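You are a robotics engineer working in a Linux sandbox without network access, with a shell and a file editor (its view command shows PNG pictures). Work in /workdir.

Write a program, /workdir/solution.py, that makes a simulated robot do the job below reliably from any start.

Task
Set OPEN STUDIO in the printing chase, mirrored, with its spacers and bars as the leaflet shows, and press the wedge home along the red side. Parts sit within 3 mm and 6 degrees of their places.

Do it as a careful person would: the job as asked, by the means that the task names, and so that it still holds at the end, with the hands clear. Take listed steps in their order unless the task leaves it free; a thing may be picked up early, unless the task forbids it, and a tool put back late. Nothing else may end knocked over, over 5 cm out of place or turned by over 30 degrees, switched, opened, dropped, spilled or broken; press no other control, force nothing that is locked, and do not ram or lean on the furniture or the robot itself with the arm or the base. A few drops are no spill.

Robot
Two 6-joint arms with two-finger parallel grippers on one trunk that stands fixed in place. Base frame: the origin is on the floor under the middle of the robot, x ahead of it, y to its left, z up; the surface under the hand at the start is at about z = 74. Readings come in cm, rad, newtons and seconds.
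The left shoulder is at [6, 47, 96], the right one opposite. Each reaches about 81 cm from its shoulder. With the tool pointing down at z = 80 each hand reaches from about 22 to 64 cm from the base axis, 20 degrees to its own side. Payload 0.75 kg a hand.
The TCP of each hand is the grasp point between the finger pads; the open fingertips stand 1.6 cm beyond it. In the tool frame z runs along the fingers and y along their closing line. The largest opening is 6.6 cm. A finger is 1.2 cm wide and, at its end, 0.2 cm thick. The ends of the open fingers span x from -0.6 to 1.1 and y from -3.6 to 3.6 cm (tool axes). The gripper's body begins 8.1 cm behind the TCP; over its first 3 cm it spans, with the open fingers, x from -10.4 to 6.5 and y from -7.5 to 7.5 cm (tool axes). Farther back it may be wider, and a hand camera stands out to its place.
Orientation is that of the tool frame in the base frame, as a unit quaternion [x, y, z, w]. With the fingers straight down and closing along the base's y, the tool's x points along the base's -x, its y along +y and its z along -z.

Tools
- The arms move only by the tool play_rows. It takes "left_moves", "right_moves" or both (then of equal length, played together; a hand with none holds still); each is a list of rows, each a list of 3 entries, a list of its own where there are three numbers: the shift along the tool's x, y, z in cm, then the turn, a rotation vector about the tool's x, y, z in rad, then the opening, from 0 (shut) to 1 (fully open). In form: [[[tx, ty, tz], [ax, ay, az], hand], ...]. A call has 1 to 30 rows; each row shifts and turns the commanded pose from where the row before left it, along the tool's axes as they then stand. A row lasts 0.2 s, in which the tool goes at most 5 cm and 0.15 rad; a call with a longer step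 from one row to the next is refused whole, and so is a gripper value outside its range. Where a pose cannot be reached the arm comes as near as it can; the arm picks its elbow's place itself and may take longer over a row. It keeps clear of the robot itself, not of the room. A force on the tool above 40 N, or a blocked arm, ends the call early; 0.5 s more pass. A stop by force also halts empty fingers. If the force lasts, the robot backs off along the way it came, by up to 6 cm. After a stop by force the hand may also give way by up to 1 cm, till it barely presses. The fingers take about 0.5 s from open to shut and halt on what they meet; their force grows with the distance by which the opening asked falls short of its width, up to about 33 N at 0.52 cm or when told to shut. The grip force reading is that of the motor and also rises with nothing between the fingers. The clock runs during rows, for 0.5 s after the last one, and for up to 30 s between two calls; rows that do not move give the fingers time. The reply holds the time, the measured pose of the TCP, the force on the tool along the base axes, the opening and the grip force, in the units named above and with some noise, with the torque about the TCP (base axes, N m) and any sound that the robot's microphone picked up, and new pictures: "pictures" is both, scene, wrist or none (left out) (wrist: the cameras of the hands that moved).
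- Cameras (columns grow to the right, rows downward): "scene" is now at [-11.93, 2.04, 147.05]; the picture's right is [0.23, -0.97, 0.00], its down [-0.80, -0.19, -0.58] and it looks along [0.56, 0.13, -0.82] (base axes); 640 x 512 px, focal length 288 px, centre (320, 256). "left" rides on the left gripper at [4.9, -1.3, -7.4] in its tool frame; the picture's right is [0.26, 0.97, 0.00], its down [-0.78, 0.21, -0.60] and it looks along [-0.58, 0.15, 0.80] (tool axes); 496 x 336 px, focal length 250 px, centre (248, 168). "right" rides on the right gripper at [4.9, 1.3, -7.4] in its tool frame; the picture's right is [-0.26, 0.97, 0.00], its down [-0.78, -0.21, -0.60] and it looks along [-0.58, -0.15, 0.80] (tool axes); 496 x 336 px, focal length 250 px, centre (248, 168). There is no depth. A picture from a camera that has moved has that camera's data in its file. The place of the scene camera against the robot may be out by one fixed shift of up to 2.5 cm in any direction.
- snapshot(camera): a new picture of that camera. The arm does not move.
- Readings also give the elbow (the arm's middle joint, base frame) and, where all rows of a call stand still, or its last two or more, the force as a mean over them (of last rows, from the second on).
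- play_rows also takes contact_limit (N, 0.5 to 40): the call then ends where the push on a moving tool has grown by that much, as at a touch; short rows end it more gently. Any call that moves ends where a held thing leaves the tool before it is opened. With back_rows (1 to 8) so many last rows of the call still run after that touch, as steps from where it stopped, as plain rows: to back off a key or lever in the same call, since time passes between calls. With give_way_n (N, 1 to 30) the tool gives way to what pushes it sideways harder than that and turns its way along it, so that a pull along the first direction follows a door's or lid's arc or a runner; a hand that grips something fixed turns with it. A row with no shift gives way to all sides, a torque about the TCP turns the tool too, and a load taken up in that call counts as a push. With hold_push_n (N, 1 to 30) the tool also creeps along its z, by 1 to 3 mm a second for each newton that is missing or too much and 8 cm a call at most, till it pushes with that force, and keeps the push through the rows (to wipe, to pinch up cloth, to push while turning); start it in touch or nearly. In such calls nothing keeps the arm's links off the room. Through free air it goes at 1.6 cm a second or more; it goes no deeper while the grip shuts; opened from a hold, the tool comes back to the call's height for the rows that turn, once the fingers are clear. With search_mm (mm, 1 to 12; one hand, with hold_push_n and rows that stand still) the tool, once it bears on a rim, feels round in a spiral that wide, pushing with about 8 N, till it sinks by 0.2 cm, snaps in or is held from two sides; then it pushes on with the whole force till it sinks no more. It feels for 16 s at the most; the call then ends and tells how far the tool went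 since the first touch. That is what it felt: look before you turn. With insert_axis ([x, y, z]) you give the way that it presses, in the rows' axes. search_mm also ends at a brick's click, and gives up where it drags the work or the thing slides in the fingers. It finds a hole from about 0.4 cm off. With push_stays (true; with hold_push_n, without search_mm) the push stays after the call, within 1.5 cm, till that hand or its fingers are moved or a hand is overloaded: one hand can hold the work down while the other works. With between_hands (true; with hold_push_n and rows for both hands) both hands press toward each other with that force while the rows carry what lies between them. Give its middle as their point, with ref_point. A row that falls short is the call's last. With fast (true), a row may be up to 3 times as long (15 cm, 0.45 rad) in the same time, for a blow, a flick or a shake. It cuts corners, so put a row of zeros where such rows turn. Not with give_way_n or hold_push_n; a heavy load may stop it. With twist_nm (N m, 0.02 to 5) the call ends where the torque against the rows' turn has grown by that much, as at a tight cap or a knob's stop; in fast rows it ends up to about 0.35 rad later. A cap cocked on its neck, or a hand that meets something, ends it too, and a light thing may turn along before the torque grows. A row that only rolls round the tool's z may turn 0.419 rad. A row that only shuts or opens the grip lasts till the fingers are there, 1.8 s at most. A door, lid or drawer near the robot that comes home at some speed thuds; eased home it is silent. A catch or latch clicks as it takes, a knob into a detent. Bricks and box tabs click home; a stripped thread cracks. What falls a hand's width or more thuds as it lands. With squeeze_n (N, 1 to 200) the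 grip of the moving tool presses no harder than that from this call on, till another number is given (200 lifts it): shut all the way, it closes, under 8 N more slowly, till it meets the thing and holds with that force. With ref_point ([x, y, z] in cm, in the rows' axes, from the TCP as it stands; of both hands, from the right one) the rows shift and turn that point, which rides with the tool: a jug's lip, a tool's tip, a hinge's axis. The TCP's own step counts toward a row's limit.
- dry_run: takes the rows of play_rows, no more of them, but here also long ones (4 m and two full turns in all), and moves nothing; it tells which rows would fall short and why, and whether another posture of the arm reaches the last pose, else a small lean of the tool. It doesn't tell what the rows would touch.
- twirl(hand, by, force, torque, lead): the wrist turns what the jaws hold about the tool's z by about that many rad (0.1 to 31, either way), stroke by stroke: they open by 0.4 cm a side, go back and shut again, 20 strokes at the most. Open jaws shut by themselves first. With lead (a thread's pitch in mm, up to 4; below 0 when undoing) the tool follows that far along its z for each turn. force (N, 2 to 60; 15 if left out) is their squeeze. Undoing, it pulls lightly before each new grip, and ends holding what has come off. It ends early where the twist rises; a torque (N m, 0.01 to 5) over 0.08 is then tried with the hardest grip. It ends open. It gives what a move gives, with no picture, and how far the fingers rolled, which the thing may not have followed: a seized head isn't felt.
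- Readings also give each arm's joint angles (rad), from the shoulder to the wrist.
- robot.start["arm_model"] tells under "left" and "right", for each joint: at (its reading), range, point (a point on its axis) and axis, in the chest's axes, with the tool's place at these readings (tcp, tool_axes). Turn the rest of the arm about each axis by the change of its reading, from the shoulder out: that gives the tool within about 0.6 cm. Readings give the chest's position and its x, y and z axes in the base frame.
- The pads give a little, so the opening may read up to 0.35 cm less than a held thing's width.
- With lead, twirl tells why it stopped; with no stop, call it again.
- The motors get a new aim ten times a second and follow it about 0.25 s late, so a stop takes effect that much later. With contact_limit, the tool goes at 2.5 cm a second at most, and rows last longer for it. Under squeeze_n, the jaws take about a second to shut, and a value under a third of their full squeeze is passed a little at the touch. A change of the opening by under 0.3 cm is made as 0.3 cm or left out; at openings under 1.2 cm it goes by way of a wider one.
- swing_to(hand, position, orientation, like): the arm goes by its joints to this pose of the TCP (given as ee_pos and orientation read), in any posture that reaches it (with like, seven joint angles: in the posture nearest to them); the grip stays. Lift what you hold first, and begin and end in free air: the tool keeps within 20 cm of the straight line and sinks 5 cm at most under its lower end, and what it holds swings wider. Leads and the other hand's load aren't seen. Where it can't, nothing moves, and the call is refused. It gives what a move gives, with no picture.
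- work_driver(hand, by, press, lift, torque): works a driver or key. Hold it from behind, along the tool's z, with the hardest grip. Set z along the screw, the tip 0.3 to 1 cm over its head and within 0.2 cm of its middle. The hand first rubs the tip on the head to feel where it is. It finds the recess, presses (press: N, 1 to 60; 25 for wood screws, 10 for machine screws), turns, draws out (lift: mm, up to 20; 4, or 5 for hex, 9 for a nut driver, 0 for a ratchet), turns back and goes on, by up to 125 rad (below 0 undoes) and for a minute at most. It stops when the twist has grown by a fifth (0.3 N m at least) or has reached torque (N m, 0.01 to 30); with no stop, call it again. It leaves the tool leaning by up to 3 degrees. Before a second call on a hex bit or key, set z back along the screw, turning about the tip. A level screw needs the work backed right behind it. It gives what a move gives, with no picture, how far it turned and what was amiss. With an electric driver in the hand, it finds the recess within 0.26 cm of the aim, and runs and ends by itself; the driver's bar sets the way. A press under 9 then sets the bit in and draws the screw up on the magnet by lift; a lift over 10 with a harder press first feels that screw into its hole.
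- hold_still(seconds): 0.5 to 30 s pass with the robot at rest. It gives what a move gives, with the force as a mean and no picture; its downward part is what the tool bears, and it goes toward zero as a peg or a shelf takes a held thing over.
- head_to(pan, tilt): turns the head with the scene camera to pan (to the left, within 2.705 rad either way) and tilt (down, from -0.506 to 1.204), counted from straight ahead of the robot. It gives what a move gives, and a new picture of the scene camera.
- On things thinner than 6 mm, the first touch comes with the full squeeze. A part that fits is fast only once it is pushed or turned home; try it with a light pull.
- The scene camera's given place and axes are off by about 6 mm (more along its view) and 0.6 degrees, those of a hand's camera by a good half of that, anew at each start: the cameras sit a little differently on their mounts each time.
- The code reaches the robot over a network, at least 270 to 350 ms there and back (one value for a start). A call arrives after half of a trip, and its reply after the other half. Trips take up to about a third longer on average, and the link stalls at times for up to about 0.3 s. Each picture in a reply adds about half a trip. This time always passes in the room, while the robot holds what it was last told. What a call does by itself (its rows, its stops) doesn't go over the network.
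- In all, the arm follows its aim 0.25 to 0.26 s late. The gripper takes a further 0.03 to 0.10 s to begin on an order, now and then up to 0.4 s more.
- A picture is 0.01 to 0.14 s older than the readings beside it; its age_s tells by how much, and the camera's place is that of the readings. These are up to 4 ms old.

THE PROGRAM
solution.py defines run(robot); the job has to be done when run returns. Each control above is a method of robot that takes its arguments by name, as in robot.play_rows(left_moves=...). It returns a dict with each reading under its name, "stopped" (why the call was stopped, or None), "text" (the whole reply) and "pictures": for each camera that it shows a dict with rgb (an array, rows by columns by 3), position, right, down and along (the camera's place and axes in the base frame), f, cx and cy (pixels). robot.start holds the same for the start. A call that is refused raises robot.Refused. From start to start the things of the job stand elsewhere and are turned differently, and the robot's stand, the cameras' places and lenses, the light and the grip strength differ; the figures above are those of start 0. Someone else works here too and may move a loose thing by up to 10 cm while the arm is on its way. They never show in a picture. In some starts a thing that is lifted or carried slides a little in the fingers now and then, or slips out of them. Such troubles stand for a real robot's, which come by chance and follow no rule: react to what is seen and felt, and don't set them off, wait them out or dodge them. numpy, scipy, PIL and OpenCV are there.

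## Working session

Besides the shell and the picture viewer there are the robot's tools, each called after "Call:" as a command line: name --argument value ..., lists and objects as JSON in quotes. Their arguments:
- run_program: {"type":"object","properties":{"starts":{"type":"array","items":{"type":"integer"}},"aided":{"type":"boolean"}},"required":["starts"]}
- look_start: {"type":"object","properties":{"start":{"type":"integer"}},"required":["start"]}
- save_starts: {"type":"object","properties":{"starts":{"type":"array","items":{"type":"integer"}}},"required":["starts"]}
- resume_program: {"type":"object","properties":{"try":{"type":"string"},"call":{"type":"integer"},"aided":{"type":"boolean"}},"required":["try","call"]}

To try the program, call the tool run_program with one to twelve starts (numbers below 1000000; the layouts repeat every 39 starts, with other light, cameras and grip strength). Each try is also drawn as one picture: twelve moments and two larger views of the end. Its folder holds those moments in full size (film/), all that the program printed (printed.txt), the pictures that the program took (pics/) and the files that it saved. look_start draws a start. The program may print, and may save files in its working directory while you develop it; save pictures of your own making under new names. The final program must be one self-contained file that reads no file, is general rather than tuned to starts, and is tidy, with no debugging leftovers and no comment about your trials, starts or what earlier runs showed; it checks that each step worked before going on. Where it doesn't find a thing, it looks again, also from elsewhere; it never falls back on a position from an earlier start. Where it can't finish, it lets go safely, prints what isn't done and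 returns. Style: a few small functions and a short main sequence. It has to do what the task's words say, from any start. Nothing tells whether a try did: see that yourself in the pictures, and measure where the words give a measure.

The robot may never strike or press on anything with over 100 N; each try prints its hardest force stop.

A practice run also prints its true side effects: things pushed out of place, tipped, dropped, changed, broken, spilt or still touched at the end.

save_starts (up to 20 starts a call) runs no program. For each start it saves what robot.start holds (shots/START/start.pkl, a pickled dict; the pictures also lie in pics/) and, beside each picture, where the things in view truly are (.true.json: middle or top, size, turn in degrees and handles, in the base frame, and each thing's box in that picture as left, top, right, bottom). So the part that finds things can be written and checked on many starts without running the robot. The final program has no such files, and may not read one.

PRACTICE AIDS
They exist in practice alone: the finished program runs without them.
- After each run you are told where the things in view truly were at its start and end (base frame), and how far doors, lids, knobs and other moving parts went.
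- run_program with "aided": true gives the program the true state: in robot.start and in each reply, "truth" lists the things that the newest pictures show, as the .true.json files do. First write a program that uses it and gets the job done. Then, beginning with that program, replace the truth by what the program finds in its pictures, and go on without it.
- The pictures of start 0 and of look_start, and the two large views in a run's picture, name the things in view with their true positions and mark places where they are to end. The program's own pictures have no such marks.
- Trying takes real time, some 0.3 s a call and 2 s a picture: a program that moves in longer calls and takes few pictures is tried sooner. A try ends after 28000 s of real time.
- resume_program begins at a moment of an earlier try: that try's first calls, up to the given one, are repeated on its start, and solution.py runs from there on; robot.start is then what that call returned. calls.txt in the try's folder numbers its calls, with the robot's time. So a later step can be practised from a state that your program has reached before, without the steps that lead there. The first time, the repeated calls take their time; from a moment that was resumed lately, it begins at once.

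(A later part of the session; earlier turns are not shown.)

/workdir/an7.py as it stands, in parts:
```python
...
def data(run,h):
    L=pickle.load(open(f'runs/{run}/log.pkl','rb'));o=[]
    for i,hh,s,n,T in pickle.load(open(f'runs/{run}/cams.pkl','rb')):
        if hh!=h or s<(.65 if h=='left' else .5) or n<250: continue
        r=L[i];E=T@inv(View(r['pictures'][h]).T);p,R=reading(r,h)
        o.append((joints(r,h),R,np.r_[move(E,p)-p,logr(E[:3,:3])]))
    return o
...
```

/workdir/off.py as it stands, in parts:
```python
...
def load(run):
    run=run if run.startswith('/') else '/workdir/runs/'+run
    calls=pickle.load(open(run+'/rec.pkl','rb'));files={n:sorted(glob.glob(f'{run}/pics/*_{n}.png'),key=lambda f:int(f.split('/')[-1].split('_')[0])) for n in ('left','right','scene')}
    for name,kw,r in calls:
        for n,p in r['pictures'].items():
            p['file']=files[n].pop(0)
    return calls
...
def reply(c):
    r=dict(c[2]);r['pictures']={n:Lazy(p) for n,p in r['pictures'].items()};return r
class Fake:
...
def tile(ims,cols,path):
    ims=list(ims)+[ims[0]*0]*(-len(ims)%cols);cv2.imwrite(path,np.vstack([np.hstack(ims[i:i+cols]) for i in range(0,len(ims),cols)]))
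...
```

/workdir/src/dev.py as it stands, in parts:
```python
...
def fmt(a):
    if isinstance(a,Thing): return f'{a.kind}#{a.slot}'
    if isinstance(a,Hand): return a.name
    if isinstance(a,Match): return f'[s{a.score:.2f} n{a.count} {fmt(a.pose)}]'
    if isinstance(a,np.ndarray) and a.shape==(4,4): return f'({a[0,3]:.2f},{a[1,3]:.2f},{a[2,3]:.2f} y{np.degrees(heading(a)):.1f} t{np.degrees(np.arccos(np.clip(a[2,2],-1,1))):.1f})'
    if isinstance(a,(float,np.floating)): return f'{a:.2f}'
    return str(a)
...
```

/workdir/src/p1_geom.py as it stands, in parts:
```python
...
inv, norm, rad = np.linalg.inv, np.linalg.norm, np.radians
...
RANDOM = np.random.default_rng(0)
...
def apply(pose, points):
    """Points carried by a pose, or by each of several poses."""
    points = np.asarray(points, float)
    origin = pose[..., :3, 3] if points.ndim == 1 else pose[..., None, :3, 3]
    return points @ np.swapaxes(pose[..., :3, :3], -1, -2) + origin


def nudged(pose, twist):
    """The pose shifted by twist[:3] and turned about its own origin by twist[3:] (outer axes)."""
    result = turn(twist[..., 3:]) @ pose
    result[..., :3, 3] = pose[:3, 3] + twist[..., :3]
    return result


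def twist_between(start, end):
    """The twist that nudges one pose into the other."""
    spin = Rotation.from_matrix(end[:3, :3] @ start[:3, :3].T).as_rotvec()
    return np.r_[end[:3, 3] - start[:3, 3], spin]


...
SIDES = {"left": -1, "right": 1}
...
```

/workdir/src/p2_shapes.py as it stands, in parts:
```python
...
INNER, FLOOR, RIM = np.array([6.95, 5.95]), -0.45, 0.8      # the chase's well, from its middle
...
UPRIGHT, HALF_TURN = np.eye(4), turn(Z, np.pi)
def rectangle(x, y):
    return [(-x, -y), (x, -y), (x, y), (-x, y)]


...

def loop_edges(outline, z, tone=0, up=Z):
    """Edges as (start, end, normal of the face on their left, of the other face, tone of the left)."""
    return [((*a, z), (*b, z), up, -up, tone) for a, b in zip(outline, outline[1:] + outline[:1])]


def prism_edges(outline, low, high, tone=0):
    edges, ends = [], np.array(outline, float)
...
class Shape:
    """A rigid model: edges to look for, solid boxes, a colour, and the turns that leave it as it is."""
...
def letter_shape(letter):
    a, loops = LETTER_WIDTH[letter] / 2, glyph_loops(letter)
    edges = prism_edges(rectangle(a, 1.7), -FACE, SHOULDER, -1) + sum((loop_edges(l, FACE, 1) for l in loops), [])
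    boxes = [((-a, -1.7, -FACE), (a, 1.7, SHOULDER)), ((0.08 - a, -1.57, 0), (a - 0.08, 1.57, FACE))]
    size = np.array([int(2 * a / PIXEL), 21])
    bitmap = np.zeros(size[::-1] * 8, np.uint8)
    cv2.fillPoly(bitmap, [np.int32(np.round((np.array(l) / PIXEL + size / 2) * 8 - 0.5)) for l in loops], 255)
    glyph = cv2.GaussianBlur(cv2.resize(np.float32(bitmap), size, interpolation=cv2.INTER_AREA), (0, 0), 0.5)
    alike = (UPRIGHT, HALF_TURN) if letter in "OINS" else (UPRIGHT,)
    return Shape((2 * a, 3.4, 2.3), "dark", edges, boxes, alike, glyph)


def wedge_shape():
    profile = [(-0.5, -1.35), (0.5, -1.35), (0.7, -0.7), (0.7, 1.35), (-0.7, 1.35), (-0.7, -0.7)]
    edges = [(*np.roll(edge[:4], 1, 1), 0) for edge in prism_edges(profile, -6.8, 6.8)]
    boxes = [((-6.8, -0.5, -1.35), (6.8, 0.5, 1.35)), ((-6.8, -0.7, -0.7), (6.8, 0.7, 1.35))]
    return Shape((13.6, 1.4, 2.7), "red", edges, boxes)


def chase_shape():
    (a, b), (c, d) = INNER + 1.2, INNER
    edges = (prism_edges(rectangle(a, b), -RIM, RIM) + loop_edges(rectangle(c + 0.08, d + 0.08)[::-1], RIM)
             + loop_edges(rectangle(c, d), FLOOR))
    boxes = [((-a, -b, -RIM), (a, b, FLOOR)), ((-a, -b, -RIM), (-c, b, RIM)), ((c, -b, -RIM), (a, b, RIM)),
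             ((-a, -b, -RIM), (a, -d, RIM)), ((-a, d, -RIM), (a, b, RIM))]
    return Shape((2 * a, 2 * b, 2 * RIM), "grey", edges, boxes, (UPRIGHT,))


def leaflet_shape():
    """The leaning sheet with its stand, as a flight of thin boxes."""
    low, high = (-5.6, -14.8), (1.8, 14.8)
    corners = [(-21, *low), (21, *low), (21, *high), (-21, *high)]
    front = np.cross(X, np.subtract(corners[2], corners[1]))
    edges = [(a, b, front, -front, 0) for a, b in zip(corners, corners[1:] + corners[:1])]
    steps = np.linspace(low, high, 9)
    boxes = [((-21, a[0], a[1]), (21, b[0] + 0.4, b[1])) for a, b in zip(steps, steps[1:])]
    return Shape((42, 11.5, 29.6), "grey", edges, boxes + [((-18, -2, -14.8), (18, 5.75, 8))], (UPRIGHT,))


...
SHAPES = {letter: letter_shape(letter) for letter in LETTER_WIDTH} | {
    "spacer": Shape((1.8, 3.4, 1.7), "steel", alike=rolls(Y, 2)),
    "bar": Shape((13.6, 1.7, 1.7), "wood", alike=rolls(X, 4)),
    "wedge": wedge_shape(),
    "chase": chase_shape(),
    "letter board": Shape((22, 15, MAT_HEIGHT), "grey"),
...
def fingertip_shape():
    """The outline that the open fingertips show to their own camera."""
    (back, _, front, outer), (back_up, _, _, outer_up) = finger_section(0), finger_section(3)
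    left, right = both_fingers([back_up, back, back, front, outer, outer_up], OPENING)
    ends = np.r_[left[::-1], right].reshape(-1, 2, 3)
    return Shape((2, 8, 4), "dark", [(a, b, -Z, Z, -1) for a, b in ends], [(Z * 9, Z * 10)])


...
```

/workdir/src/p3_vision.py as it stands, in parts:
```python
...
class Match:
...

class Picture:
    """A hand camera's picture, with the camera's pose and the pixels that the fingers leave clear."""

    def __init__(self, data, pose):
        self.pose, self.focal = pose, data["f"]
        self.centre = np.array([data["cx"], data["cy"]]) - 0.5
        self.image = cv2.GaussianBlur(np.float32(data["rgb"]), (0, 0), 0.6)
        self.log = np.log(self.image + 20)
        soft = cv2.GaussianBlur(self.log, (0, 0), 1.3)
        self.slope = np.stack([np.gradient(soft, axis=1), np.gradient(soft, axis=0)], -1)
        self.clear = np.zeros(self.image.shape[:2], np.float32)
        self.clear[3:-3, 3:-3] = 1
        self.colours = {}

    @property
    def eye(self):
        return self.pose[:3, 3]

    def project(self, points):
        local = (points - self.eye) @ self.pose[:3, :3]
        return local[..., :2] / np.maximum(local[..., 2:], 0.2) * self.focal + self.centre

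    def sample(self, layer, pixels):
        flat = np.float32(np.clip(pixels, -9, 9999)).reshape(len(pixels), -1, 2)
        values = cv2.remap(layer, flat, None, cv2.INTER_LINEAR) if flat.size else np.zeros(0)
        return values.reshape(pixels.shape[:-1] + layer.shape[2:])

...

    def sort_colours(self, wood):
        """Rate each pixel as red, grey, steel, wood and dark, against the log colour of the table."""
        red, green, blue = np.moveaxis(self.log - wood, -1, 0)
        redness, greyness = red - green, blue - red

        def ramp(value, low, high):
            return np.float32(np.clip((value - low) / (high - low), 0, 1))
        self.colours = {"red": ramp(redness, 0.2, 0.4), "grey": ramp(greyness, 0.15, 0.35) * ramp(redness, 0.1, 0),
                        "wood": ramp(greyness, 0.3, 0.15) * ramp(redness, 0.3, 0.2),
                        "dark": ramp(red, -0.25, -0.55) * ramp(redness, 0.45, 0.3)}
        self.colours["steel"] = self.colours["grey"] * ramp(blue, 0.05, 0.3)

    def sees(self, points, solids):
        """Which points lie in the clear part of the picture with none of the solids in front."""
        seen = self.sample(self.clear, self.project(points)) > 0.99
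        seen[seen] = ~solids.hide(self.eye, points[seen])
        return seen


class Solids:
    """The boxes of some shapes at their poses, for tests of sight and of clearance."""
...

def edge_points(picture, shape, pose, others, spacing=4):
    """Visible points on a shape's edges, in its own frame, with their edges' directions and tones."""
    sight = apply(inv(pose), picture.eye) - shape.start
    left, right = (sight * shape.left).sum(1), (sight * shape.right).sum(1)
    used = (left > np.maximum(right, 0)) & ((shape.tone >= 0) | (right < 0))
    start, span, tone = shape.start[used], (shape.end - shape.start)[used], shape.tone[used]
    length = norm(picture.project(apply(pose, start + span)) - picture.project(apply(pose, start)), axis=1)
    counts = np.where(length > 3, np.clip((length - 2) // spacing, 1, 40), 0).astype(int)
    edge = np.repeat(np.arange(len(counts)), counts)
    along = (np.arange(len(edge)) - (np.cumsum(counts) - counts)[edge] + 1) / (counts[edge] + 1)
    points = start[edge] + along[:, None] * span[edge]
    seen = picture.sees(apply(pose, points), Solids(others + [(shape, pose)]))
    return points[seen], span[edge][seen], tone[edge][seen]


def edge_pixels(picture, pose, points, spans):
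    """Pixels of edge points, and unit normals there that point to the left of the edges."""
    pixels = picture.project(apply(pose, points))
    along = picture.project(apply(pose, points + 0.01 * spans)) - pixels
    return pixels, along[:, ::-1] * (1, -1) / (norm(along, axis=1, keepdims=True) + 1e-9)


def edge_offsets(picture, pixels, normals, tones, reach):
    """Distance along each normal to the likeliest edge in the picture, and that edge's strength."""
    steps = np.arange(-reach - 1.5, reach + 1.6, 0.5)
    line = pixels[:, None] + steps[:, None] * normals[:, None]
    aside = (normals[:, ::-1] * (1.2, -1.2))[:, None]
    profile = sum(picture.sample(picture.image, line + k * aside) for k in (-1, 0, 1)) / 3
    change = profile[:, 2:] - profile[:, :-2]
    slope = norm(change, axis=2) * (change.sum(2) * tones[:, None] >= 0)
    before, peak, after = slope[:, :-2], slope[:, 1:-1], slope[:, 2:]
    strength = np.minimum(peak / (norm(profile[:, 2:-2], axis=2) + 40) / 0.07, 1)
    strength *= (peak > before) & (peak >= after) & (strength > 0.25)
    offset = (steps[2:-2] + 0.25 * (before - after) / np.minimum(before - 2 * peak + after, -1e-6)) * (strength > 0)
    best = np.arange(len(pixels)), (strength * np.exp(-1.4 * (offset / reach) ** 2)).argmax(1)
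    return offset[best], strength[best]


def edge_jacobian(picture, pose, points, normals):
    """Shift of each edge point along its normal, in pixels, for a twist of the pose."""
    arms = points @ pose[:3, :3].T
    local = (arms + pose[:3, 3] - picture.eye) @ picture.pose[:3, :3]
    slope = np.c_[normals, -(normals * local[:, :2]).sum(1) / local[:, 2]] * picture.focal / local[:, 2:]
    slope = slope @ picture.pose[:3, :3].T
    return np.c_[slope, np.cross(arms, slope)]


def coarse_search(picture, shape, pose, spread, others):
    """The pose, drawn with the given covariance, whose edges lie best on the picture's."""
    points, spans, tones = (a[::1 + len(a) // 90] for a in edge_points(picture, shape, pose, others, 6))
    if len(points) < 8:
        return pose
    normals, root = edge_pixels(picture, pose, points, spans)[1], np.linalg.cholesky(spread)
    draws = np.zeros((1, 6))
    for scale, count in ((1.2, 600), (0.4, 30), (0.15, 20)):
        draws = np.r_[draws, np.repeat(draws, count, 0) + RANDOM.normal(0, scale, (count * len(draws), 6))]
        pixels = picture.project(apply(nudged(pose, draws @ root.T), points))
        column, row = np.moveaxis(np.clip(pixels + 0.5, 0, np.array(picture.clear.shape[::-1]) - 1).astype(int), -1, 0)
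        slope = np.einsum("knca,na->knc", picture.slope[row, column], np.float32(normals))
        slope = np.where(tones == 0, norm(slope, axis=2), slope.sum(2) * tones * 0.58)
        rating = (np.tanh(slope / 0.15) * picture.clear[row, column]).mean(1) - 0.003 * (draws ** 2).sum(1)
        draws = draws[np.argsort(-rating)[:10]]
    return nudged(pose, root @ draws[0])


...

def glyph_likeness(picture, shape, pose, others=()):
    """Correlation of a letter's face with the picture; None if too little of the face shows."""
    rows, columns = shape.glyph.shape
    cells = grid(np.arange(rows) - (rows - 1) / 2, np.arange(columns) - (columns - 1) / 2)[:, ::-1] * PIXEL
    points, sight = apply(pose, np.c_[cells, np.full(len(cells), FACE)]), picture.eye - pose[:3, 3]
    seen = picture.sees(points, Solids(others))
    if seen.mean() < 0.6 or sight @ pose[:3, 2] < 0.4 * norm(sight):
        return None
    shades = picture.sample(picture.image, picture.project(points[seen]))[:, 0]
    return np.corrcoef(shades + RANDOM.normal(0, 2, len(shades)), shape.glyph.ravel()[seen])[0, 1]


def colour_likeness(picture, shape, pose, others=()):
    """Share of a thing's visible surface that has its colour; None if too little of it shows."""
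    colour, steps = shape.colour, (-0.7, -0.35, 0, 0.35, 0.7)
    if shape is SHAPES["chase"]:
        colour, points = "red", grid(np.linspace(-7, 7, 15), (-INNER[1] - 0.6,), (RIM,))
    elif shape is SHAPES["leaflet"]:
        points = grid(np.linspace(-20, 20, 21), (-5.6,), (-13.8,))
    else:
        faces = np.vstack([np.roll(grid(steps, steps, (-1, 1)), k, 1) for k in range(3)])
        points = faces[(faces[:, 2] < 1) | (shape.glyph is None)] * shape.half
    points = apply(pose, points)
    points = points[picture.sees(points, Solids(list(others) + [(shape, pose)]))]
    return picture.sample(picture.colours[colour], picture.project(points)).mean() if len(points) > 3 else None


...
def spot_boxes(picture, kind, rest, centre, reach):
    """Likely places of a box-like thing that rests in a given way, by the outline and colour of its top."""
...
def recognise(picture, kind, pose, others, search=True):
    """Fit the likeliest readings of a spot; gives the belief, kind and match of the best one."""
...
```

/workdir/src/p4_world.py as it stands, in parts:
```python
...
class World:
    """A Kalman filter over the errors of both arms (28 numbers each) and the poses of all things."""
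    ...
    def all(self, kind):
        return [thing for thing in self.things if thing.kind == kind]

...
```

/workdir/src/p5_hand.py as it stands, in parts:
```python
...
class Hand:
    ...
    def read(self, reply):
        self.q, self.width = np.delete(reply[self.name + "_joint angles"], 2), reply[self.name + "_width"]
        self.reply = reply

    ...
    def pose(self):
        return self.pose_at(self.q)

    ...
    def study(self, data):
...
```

```bash
cd /workdir; python3 an21.py 013_start25 "(0,1,2,3,4,6,8,9,10)" >/dev/null; grep -E "chase|board|leaflet" o1.txt | cut -c1-110 | head -60
```

```text
   4 found chase [s0.68 n255 (51.56,4.71,74.39 y-93.3 t0.9)] 0.68
   4 found chase [s0.58 n268 (51.25,5.48,75.15 y-94.2 t3.7)] 0.58
   4 found chase [s0.70 n259 (52.18,4.43,75.28 y176.4 t2.4)] 0.06
   4 found letter board [s0.88 n144 (52.05,3.67,73.99 y86.0 t9.5)] 0.75
   4 absorb letter board#0 [s0.88 n144 (52.05,3.67,73.99 y86.0 t9.5)] 18.38
   4 found letter board [s0.64 n132 (45.87,3.53,71.80 y86.9 t9.6)] 0.46
   4 found letter board [s0.45 n98 (64.25,3.12,70.90 y168.7 t5.9)] 0.45
   6 track letter board#0 [s0.64 n91 (44.27,6.71,73.59 y92.0 t2.8)] 0.64 0.75
   6 absorb letter board#0 [s0.64 n91 (44.27,6.71,73.59 y92.0 t2.8)] 48.07
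   6 found chase [s0.40 n194 (61.53,5.29,75.17 y-14.2 t6.0)] 0.05
   6 found chase [s0.49 n252 (47.19,24.67,72.64 y95.0 t0.8)] 0.00
   8 track letter board#0 [s0.44 n106 (47.33,5.55,75.36 y95.2 t1.9)] 0.44 0.50
   8 found chase [s0.59 n368 (48.90,3.00,75.73 y-89.2 t8.6)] 0.59
   8 found chase [s0.54 n346 (48.90,1.81,75.31 y-89.4 t6.1)] 0.54
   8 found chase [s0.57 n389 (49.90,2.73,75.61 y-179.3 t5.5)] 0.07
  10 track letter board#0 [s0.43 n163 (49.25,6.84,74.54 y95.3 t1.7)] 0.29 0.50
  10 found chase [s0.55 n272 (63.23,19.76,74.49 y12.7 t2.8)] 0.19
  10 found chase [s0.54 n249 (64.44,19.99,75.19 y12.8 t2.0)] 0.13
  10 found chase [s0.34 n273 (47.70,23.32,73.55 y93.4 t6.9)] 0.00
  12 track letter board#0 [s0.66 n20 (46.68,4.69,75.14 y95.1 t1.6)] 0.03 0.25
  12 found chase [s0.59 n275 (48.95,27.59,75.49 y95.5 t2.3)] 0.00
  12 found chase [s0.37 n211 (64.82,16.33,74.32 y112.5 t6.3)] 0.00
  12 found chase [s0.32 n186 (64.78,15.60,75.21 y121.8 t7.2)] 0.00
  14 track letter board#0 [s0.00 n0 (46.96,5.70,74.40 y95.4 t0.1)] 0.00 0.00
  14 found chase [s0.31 n162 (66.91,12.47,75.28 y-84.0 t2.3)] 0.31
  14 found chase [s0.30 n148 (84.12,7.51,73.80 y175.7 t8.2)] 0.30
  14 found chase [s0.31 n155 (82.62,4.92,74.13 y81.6 t10.6)] 0.00
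  16 track letter board#0 [s0.47 n59 (46.95,6.95,73.16 y96.1 t1.9)] 0.47 0.25
  16 found chase [s0.46 n80 (46.06,10.37,72.86 y15.8 t7.4)] 0.46
  16 found chase [s0.64 n221 (49.63,27.40,73.82 y92.7 t5.6)] 0.00
  16 found chase [s0.42 n211 (49.65,19.61,75.21 y94.2 t2.1)] 0.00
  18 track letter board#0 [s0.28 n144 (47.39,5.41,74.72 y93.5 t0.5)] 0.25 0.75
  18 found chase [s0.69 n151 (49.68,2.42,74.75 y-83.2 t8.6)] 0.49
  18 found chase [s0.70 n148 (49.71,2.39,74.68 y-83.1 t9.0)] 0.32
  18 found chase [s0.68 n120 (49.05,2.75,74.20 y3.5 t6.8)] 0.00
  21 track letter board#0 [s0.67 n129 (54.61,7.92,70.48 y89.3 t3.1)] 0.62 0.50
  21 absorb letter board#0 [s0.67 n129 (54.61,7.92,70.48 y89.3 t3.1)] 25.71
  23 track letter board#0 [s0.75 n62 (47.87,5.76,74.52 y93.9 t0.7)] 0.45 0.25
  23 found chase [s0.48 n251 (47.09,-17.56,73.64 y-175.4 t3.6)] 0.17
  23 found chase [s0.73 n123 (63.29,11.92,73.73 y99.9 t10.4)] 0.00
  23 found chase [s0.68 n133 (66.64,12.47,71.18 y9.7 t6.0)] 0.00
  23 found bar board [s0.71 n69 (63.55,11.38,74.52 y13.0 t9.2)] 0.71
  23 absorb bar board#12 [s0.71 n69 (63.55,11.38,74.52 y13.0 t9.2)] 82.70
  23 found bar board [s0.82 n124 (48.56,-19.44,75.95 y0.5 t3.6)] 0.68
  23 found bar board [s0.32 n82 (76.42,-22.52,78.31 y37.2 t0.4)] 0.31
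  25 track letter board#0 [s0.73 n166 (46.36,5.24,73.85 y92.7 t0.4)] 0.58 0.75
  25 absorb letter board#0 [s0.73 n166 (46.36,5.24,73.85 y92.7 t0.4)] 6.66
  25 track bar board#12 [s0.53 n107 (66.94,9.35,74.39 y10.2 t0.3)] 0.41 1.00
  27 track letter board#0 [s0.39 n90 (46.76,5.84,74.69 y92.3 t0.4)] 0.33 0.50
  27 track bar board#12 [s0.58 n73 (67.16,9.26,74.55 y9.0 t0.4)] 0.24 0.75
  27 found chase [s0.55 n209 (70.21,-8.58,74.55 y-179.3 t10.2)] 0.13
  27 found chase [s0.52 n204 (69.22,-8.47,74.99 y-178.6 t4.1)] 0.08
  27 found chase [s0.50 n187 (73.84,-8.56,74.55 y-179.7 t5.6)] 0.00
  29 track letter board#0 [s0.51 n77 (47.85,6.75,75.77 y92.5 t1.6)] 0.51 0.50
  29 track bar board#12 [s0.52 n28 (65.92,10.33,74.09 y10.5 t0.6)] 0.49 0.25
  29 found chase [s0.82 n42 (47.35,7.36,74.24 y6.5 t6.2)] 0.82
  29 absorb chase#15 [s0.82 n42 (47.35,7.36,74.24 y6.5 t6.2)] 41.68
  29 found chase [s0.69 n168 (46.01,5.48,76.93 y-87.1 t5.2)] 0.69
  31 track letter board#0 [s0.59 n83 (47.12,5.69,74.61 y92.7 t1.0)] 0.50 0.50
  31 track bar board#12 [s0.69 n72 (67.00,10.66,74.82 y9.1 t1.3)] 0.25 0.50
```

View /workdir/v/a.png

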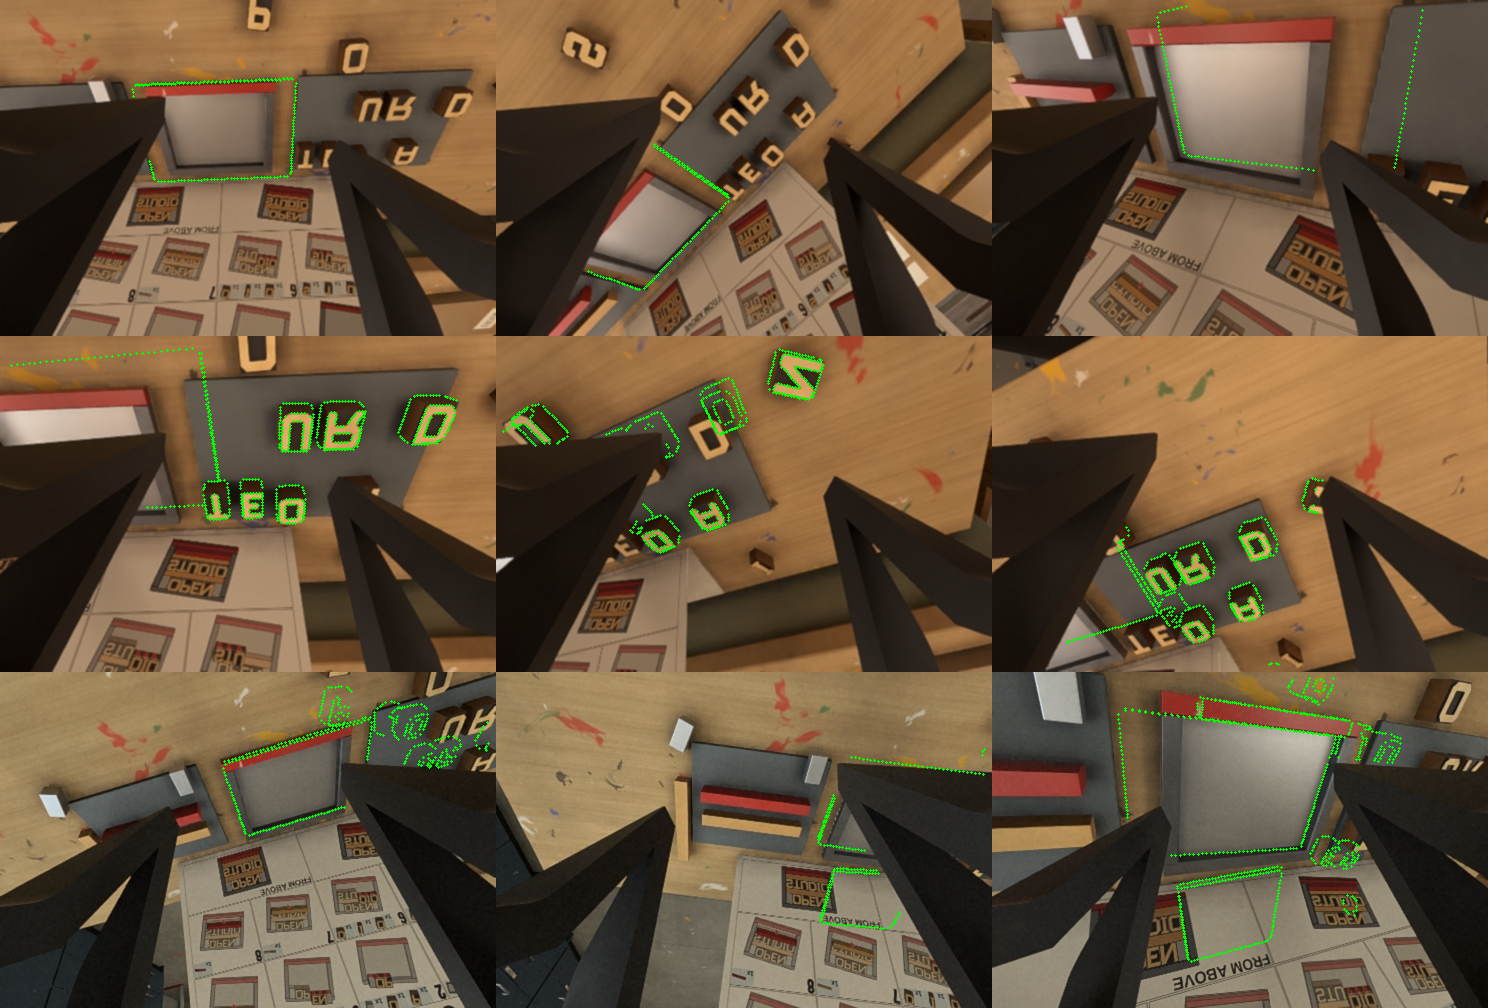

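```bash
cd /workdir; cat >> off.py <<'EOF'
def pictures(run):
    calls=load(run);world=World();robot=Fake(calls);hands={n:Hand(robot,world,n) for n in SIDES};out=[]
    for n,h in hands.items(): h.study(robot.start['pictures'][n])
    for k,c in enumerate(calls):
        if not c[2]['pictures'] or k==0: continue
        r=reply(c);n=list(r['pictures'])[0];h=hands[n];h.read(r);p=h.study(r['pictures'][n])
        ray=p.pose[:3,:3]@(0,-.22,.975);p.aimed=p.eye+ray*(75-p.eye[2])/ray[2];out.append(p)
    return out
def zoom(p,shape,pose,others=(),size=380,raw=False):
    pts,sp,to=edge_points(p,shape,pose,list(others));px,nm=edge_pixels(p,pose,pts,sp);off,st=edge_offsets(p,px,nm,to,2)
    c=p.project(apply(pose,shape.corners));lo,hi=c.min(0),c.max(0);mid=(lo+hi)/2;s=size/((hi-lo).max()+14)
    A=np.array([[s,0,size/2-s*mid[0]],[0,s,size/2-s*mid[1]]]);im=cv2.warpAffine(np.uint8(np.clip(p.image,0,255))[...,::-1].copy(),A,(size,size),flags=cv2.INTER_CUBIC)
    if not raw:
        for q,o,t in zip(px,off,st): cv2.circle(im,tuple(int(round(v)) for v in A@np.r_[q,1]),1,(255,0,255) if t<.25 else (0,255,0) if abs(o)<.9 else (255,255,0),-1)
    return im
EOF
cat > an23.py <<'EOF'
from off import *
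ims=[]
for run in ('013_start25','013_start9','013_start4','012_start1'):
    P=pictures(run)
    for k in (0,2,10):
        p=P[k];res=[recognise(p,'chase',pose,[]) for _,_,pose in spot_boxes(p,'chase',UPRIGHT,p.aimed,20)];b=max(res,key=lambda r:r[0]);print(run,k,fmt(b[0]),fmt(b[2]))
        ims.append(zoom(p,SHAPES['chase'],b[2].pose))
tile(ims,4,'v/a.png')
EOF
python3 an23.py
```

```text
013_start25 0 0.70 [s0.70 n277 (51.06,5.41,76.29 y-93.2 t0.9)]
013_start25 2 0.64 [s0.64 n401 (51.90,3.65,75.77 y-93.2 t6.6)]
013_start25 10 0.78 [s0.78 n371 (52.48,3.59,75.70 y-91.8 t4.2)]
013_start9 0 0.88 [s0.88 n235 (57.86,2.35,75.45 y-92.7 t2.1)]
013_start9 2 0.80 [s0.80 n373 (56.72,2.75,74.95 y-94.4 t1.6)]
013_start9 10 0.72 [s0.72 n341 (57.70,2.54,75.25 y-91.5 t2.2)]
013_start4 0 0.87 [s0.87 n262 (52.79,6.68,74.37 y-85.0 t2.4)]
013_start4 2 0.75 [s0.75 n373 (51.70,4.99,75.35 y-86.8 t2.3)]
013_start4 10 0.10 [s0.62 n398 (53.32,5.27,74.60 y177.8 t10.8)]
012_start1 0 0.89 [s0.89 n244 (51.24,14.38,74.19 y-87.7 t2.1)]
012_start1 2 0.72 [s0.72 n362 (52.31,14.49,75.39 y-86.3 t6.9)]
012_start1 10 0.81 [s0.81 n350 (51.77,14.09,74.05 y-90.3 t1.7)]
```

View /workdir/v/a.png

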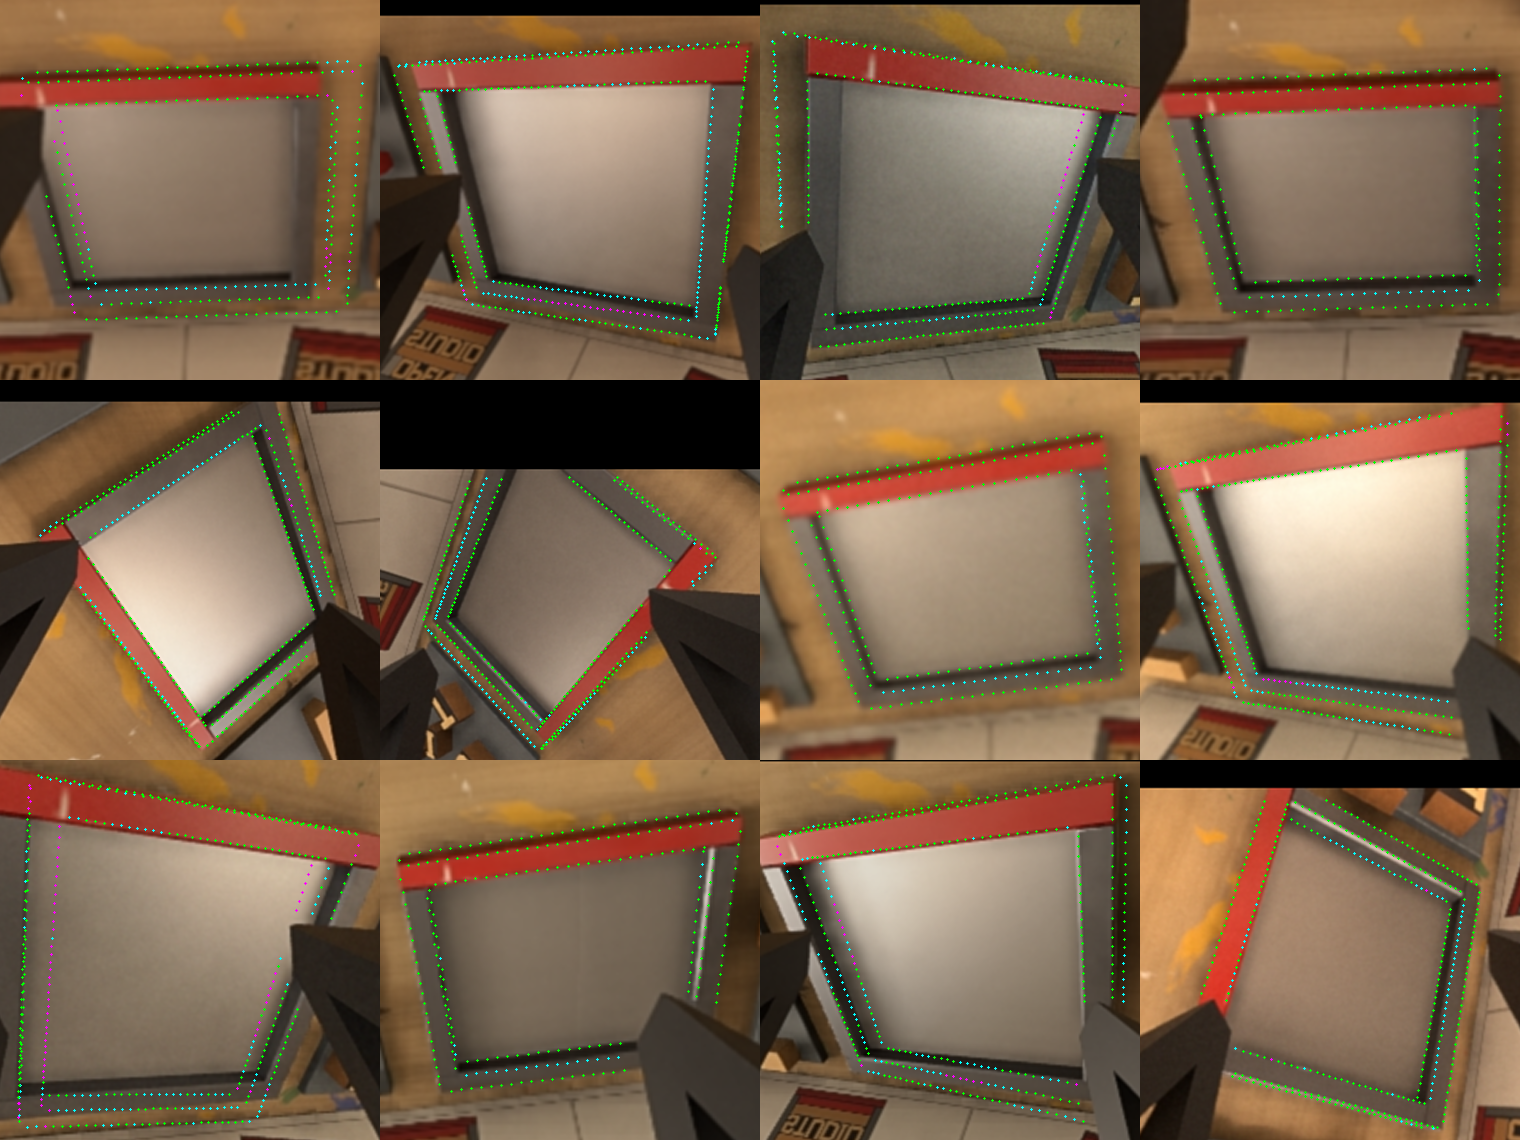

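```bash
cd /workdir; cat > an24.py <<'EOF'
from off import *
ims=[]
for run in [r.split('/')[-1] for r in sorted(glob.glob('runs/01[23]_*'))]:
    P=pictures(run);p=P[11];q=P[12]
    for p in (P[11],P[12]):
        im=np.uint8(np.clip(p.image,0,255))[...,::-1];ims.append(im[:230,60:440])
tile(ims,4,'v/a.png')
EOF
python3 an24.py
```

```text
(no output)
```

View /workdir/v/a.png

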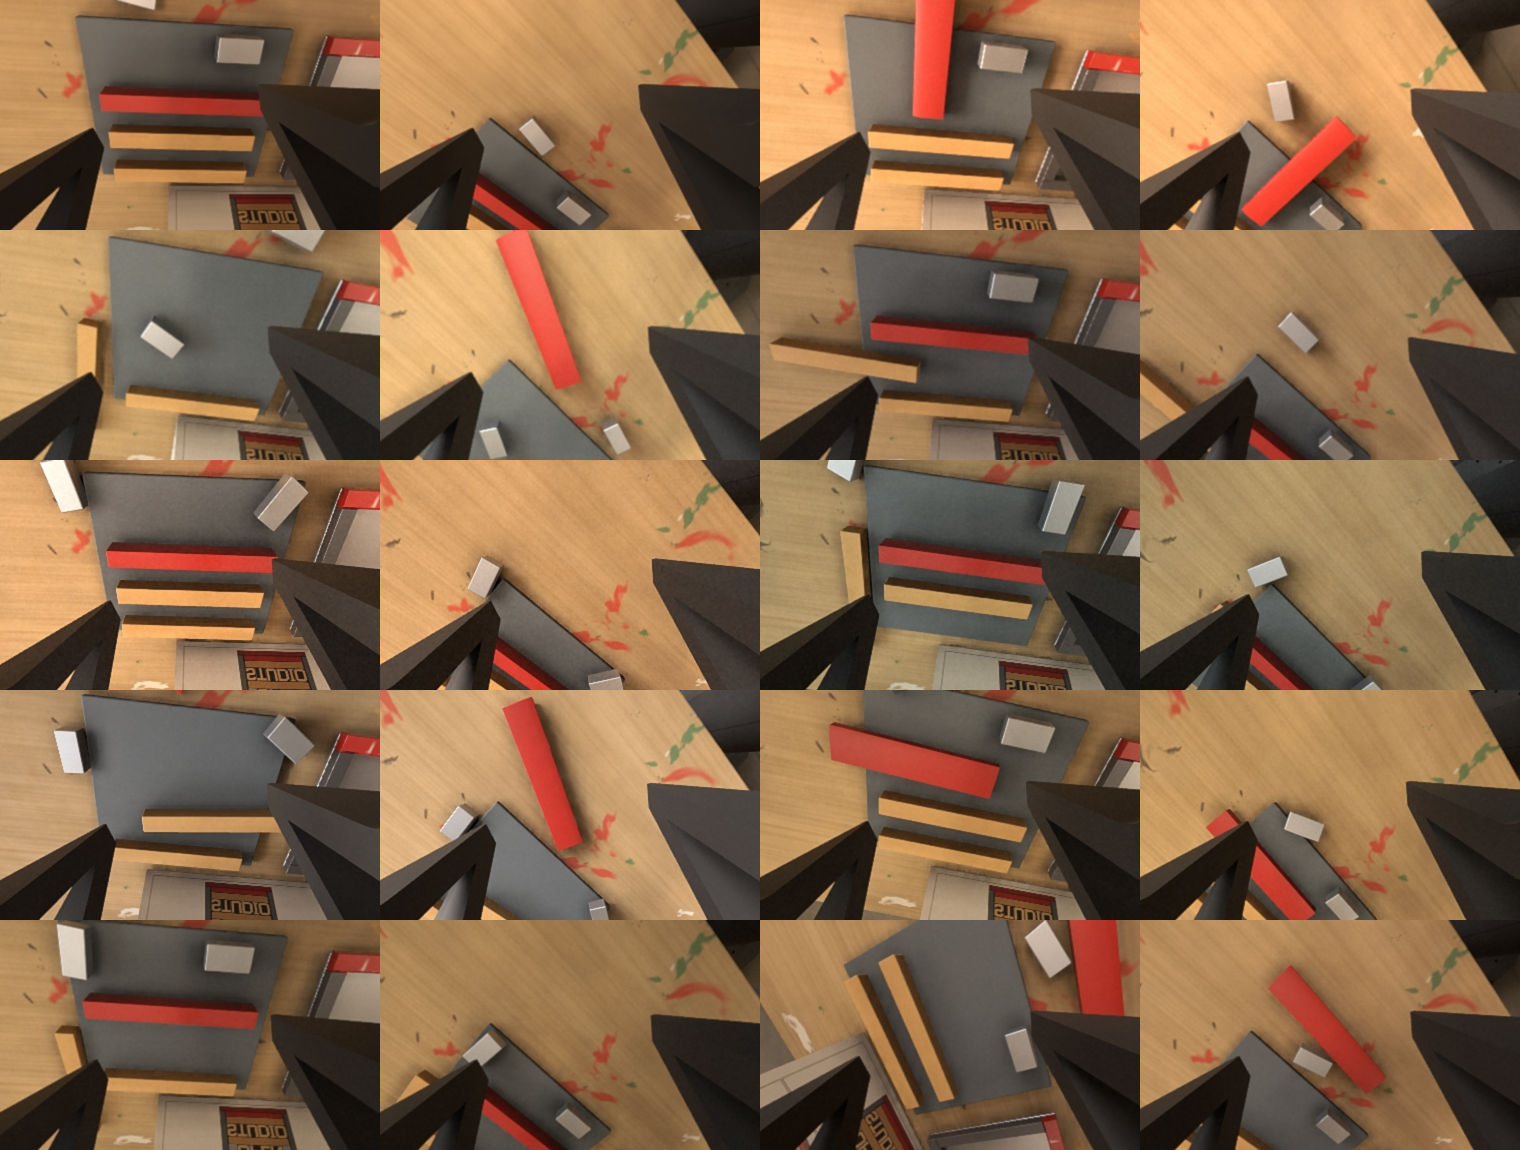

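```bash
cd /workdir; python3 - <<'EOF'
s=open('src/p2_shapes.py').read()
s=s.replace('''def loop_edges(outline, z, tone=0, up=Z):
    """Edges as (start, end, normal of the face on their left, of the other face, tone of the left)."""
    return [((*a, z), (*b, z), up, -up, tone) for a, b in zip(outline, outline[1:] + outline[:1])]


def prism_edges(outline, low, high, tone=0):''','''def loop_edges(outline, z, tone=0):
    """Edges as (start, end, normal of the face on their left, of the other face, tone).

    The tone is +1 or -1 where the left is stronger or weaker in the shape's colour than what lies behind.
    """
    return [((*a, z), (*b, z), Z, -Z, tone) for a, b in zip(outline, outline[1:] + outline[:1])]


def prism_edges(outline, low, high, tone=1):''')
s=s.replace('''    return Shape((2 * a, 3.4, 2.3), "dark", edges, boxes, alike, glyph)''','''    return Shape((2 * a, 3.4, 2.3), "light", edges, boxes, alike, glyph)''')
s=s.replace('''edges = [(*np.roll(edge[:4], 1, 1), 0) for edge''','''edges = [(*np.roll(edge[:4], 1, 1), 1) for edge''')
s=s.replace('''    edges = (prism_edges(rectangle(a, b), -RIM, RIM) + loop_edges(rectangle(c + 0.08, d + 0.08)[::-1], RIM)
             + loop_edges(rectangle(c, d), FLOOR))
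''','''    lip, foot = loop_edges(rectangle(c + 0.08, d + 0.08)[::-1], RIM), loop_edges(rectangle(c, d), FLOOR)
    red = [(*lip[2][:3], Y, 1), (*foot[0][:4], -1), (lip[2][1], lip[2][0], Y, Z, 0)]
    edges = prism_edges(rectangle(a, b), -RIM, RIM) + lip[:2] + lip[3:] + foot[1:] + red
''')
s=s.replace('''2 * RIM), "grey", edges''','''2 * RIM), "frame", edges''')
s=s.replace('''front, -front, 0) for a, b''','''front, -front, 1) for a, b''')
s=s.replace('''Shape((42, 11.5, 29.6), "grey"''','''Shape((42, 11.5, 29.6), "paper"''')
s=s.replace('''return Shape((2, 8, 4), "dark",''','''return Shape((2, 8, 4), "light",''')
open('src/p2_shapes.py','w').write(s)

s=open('src/p3_vision.py').read()
a=s.index('class Picture:');b=s.index('    @property\n    def eye')
s=s[:a]+'''class Picture:
    """A hand camera's picture, with the camera's pose and the pixels that the fingers leave clear."""

    def __init__(self, data, pose):
        self.pose, self.focal = pose, data["f"]
        self.centre = np.array([data["cx"], data["cy"]]) - 0.5
        self.image = cv2.GaussianBlur(np.float32(data["rgb"]), (0, 0), 0.6)
        self.log = np.log(self.image + 20)
        self.clear = np.zeros(self.image.shape[:2], np.float32)
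        self.clear[3:-3, 3:-3] = 1
        self.colours, self.slopes = {"light": self.log[..., 0].copy()}, {}

'''+s[b:]
a=s.index('    def sort_colours');b=s.index('    def sees')
s=s[:a]+'''    def sort_colours(self, table):
        """Rate each pixel for the colours of the things, against the log colour of the table."""
        red, green, blue = np.moveaxis(self.log - table, -1, 0)

        def ramp(value, low, high):
            return np.float32(np.clip((value - low) / (high - low), 0, 1))
        reddish, grey = ramp(red - green, 0.2, 0.5), ramp(blue - red, 0.1, 0.4) * ramp(red - green, 0.15, 0)
        self.colours |= {"red": reddish, "grey": grey, "frame": grey + 2 * reddish,
                         "steel": ramp(blue, -0.2, 0.8), "paper": ramp(blue - red, 0, 0.3),
                         "wood": ramp(red, -0.7, 0.3) * ramp(blue - red, 0.3, 0.1) * ramp(red - green, 0.35, 0.2),
                         "dark": ramp(red, -0.25, -0.55) * ramp(red - green, 0.45, 0.3)}

    def slope(self, colour, blur):
        """Gradient of a colour's layer, scaled so that a step of one gives one."""
        if (colour, blur) not in self.slopes:
            soft = cv2.GaussianBlur(self.colours[colour], (0, 0), blur)
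            self.slopes[colour, blur] = np.dstack(np.gradient(soft)[::-1]) * 2.5 * np.hypot(blur, 1)
        return self.slopes[colour, blur]

'''+s[b:]
a=s.index('def edge_points');b=s.index('def edge_pixels')
s=s[:a]+'''def edge_points(picture, shape, pose, others, spacing=4):
    """Visible points on a shape's edges, in its own frame, with their edges' directions and tones."""
    sight = apply(inv(pose), picture.eye) - shape.start
    left, right = (sight * shape.left).sum(1), (sight * shape.right).sum(1)
    tone = shape.tone * (right < 0)
    if shape.colour in ("steel", "wood"):       # known by their lit top
        tone = 1.0 * (shape.left @ pose[2, :3] > 0.75) - (shape.right @ pose[2, :3] > 0.75)
    used = (left > np.maximum(right, 0)) & ((shape.tone >= 0) | (right < 0))
    start, span, tone = shape.start[used], (shape.end - shape.start)[used], tone[used]
    length = norm(picture.project(apply(pose, start + span)) - picture.project(apply(pose, start)), axis=1)
    counts = np.where(length > 3, np.clip((length - 2) // spacing, 1, 24), 0).astype(int)
    edge = np.repeat(np.arange(len(counts)), counts)
    along = (np.arange(len(edge)) - (np.cumsum(counts) - counts)[edge] + 1) / (counts[edge] + 1)
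    points = start[edge] + along[:, None] * span[edge]
    seen = picture.sees(apply(pose, points), Solids(others + [(shape, pose)]))
    return points[seen], span[edge][seen], tone[edge][seen]


'''+s[b:]
a=s.index('def edge_offsets');b=s.index('def edge_jacobian')
s=s[:a]+'''def edge_offsets(picture, pixels, normals, tones, reach):
    """Distance along each normal to the likeliest sharp edge in the picture, and that edge's strength."""
    steps = np.arange(-reach - 3.5, reach + 3.6, 0.5)
    line = pixels[:, None] + steps[:, None] * normals[:, None]
    aside = (normals[:, ::-1] * (1.2, -1.2))[:, None]
    profile = sum(picture.sample(picture.image, line + k * aside) for k in (-1, 0, 1)) / 3
    change = profile[:, 2:] - profile[:, :-2]
    slope = norm(change, axis=2) * (change.sum(2) * tones[:, None] >= 0)
    before, peak, after = slope[:, 4:-6], slope[:, 5:-5], slope[:, 6:-4]
    sharpness = peak - np.minimum(slope[:, :-10], slope[:, 10:])
    strength = np.minimum(sharpness / (norm(profile[:, 6:-6], axis=2) + 40) / 0.06, 1)
    strength *= (peak > before) & (peak >= after) & (strength > 0.25)
    offset = (steps[6:-6] + 0.25 * (before - after) / np.minimum(before - 2 * peak + after, -1e-6)) * (strength > 0)
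    best = np.arange(len(pixels)), (strength * np.exp(-1.4 * (offset / reach) ** 2)).argmax(1)
    return offset[best], strength[best]


'''+s[b:]
a=s.index('def coarse_search');b=s.index('def glyph_likeness')
s=s[:a]+'''def point_shares(spans):
    """Weights for edge points by which the short edges of a long thing have a say, too."""
    shares = 1 / np.sqrt((spans[:, None] == spans).all(2).sum(1))
    return shares / shares.sum()


def outline_rating(picture, shape, poses, points, spans, tones, blur):
    """How well the steps in a shape's colour follow its outline, for each of several poses."""
    normals = np.float32(edge_pixels(picture, poses[0], points, spans)[1] * tones[:, None])
    pixels = np.clip(picture.project(apply(poses, points)) + 0.5, 0, np.array(picture.clear.shape[::-1]) - 1)
    column, row = np.moveaxis(pixels.astype(int), -1, 0)
    steps = (picture.slope(shape.colour, blur)[row, column] * normals).sum(2)
    return np.where(picture.clear[row, column], np.tanh(steps / 0.45), 0.15) @ point_shares(spans)


def outline_points(picture, shape, pose, others):
    points, spans, tones = edge_points(picture, shape, pose, others, 5)
    chosen = np.nonzero(tones)[0]
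    chosen = chosen[::1 + len(chosen) // 100]
    return points[chosen], spans[chosen], tones[chosen]


def coarse_search(picture, shape, guess, spread, others):
    """The pose, drawn with the given covariance, whose outline lies best on the picture's colours."""
    root, draws = np.linalg.cholesky(spread), np.zeros((1, 6))
    for scale, count in ((1.2, 900), (0.5, 40), (0.25, 30), (0.12, 30), (0.06, 20)):
        best = nudged(guess, root @ draws[0])
        points, spans, tones = outline_points(picture, shape, best, others)
        if len(points) < 6:
            break
        slopes = edge_jacobian(picture, best, points, edge_pixels(picture, best, points, spans)[1]) @ root
        blur = np.clip(2 ** np.round(np.log2(0.4 * scale * norm(slopes, axis=1).mean())), 1, 8)
        draws = np.r_[draws, np.repeat(draws, count, 0) + RANDOM.normal(0, scale, (count * len(draws), 6))]
        rating = outline_rating(picture, shape, nudged(guess, draws @ root.T), points, spans, tones, blur)
        draws = draws[np.argsort(0.004 * (draws ** 2).sum(1) - rating)[:10]]
    return nudged(guess, root @ draws[0])


def fit(picture, shape, guess, spread, others=(), search=True):
    """Fit a shape's edges to the picture, from a guess of its pose with the given covariance."""
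    others, prior = list(others), inv(spread)
    pose = coarse_search(picture, shape, guess, spread, others) if search else guess
    for reach in (3, 3, 2, 2):
        points, spans, tones = edge_points(picture, shape, pose, others)
        if len(points) < 8:
            return Match(guess, 0.0, len(points), np.zeros((6, 6)), np.zeros(6))
        pixels, normals = edge_pixels(picture, pose, points, spans)
        offsets, strengths = edge_offsets(picture, pixels, normals, tones * (shape.colour == "light"), reach)
        slopes, away, step = edge_jacobian(picture, pose, points, normals), twist_between(guess, pose), np.zeros(6)
        for _ in range(4):
            rest = offsets - slopes @ step
            trust = strengths / (1 + (rest / (0.3 * reach)) ** 2) * 4 / (1 + len(points) / 60)
            weight = slopes.T @ (slopes * trust[:, None])
            step = np.linalg.solve(weight + prior, slopes.T @ (trust * offsets) - prior @ away)
        pose, rest = nudged(pose, step), offsets - slopes @ step
    score = point_shares(spans) @ (np.minimum(2 * strengths, 1) * np.exp(-(rest / 1.1) ** 4))
    return Match(pose, score, len(points), weight, slopes.T @ (trust * rest))


'''+s[b:]
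s=s.replace('''    colour, steps = shape.colour, (-0.7, -0.35, 0, 0.35, 0.7)
    if shape is SHAPES["chase"]:''','''    colour, steps = shape.colour.replace("light", "dark"), (-0.7, -0.35, 0, 0.35, 0.7)
    if shape is SHAPES["chase"]:''')
open('src/p3_vision.py','w').write(s)
EOF
cat > an23.py <<'EOF'
from off import *
ims=[];kind=sys.argv[1];rest=eval(sys.argv[3]) if len(sys.argv)>3 else UPRIGHT
for run in [r.split('/')[-1] for r in sorted(glob.glob('runs/01[23]_*'))]:
    P=pictures(run);line=run
    for k in eval(sys.argv[2]):
        p=P[k];sh=SHAPES[kind];res=[]
        for r,_,pose in spot_boxes(p,kind,rest,p.aimed,20):
            b,_,m=recognise(p,kind,pose,[]);o=outline_points(p,sh,m.pose,[]);res.append((outline_rating(p,sh,m.pose[None],*o,1)[0] if len(o[0]) else 0,m,r,colour_likeness(p,sh,m.pose) or 0))
        res.sort(key=lambda r:-r[0]*r[1].score*min(1,r[3]*2));line+=' | '+' '.join(f'r{r:.2f} o{o:.2f} s{m.score:.2f} c{c:.2f};' for o,m,r,c in res[:1])
        ims.append(zoom(p,sh,res[0][1].pose,size=250) if res else np.zeros((250,250,3),np.uint8))
    print(line)
tile(ims,6,'v/a.png')
EOF
time python3 an23.py chase 0,2,10
```

```text
012_start0 | r0.58 o0.97 s0.86 c1.00; | r0.54 o0.85 s0.79 c0.55; | r0.47 o0.89 s0.85 c0.80;
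012_start1 | r0.57 o0.97 s0.86 c0.96; | r0.49 o0.55 s0.50 c0.74; | r0.56 o0.91 s0.76 c1.00;
013_start16 | r0.68 o0.93 s0.81 c0.95; | r0.50 o0.38 s0.68 c0.43; | r0.59 o0.73 s0.63 c1.00;
013_start2 | r0.52 o0.97 s0.88 c0.95; | r0.54 o0.84 s0.88 c0.65; | r0.60 o0.93 s0.86 c0.99;
013_start22 | r0.58 o0.98 s0.88 c1.00; | r0.52 o0.78 s0.91 c0.65; | r0.50 o0.89 s0.90 c0.98;
013_start25 | r0.58 o0.62 s0.57 c0.98; | r0.55 o0.74 s0.73 c0.63; | r0.56 o0.89 s0.89 c0.68;
013_start35 | r0.69 o0.55 s0.50 c0.93; | r0.48 o0.84 s0.86 c0.64; | r0.62 o0.91 s0.89 c0.99;
013_start4 | r0.62 o0.96 s0.84 c0.94; | r0.50 o0.82 s0.74 c0.54; | r0.53 o0.86 s0.79 c0.70;
013_start7 | r0.61 o0.96 s0.89 c0.95; | r0.53 o0.49 s0.52 c0.56; | r0.45 o0.91 s0.85 c0.93;
013_start9 | r0.70 o0.96 s0.88 c0.96; | r0.54 o0.81 s0.85 c0.49; | r0.49 o0.94 s0.85 c0.96;
real	0m8.428s
user	0m8.222s
sys	0m0.316s
```

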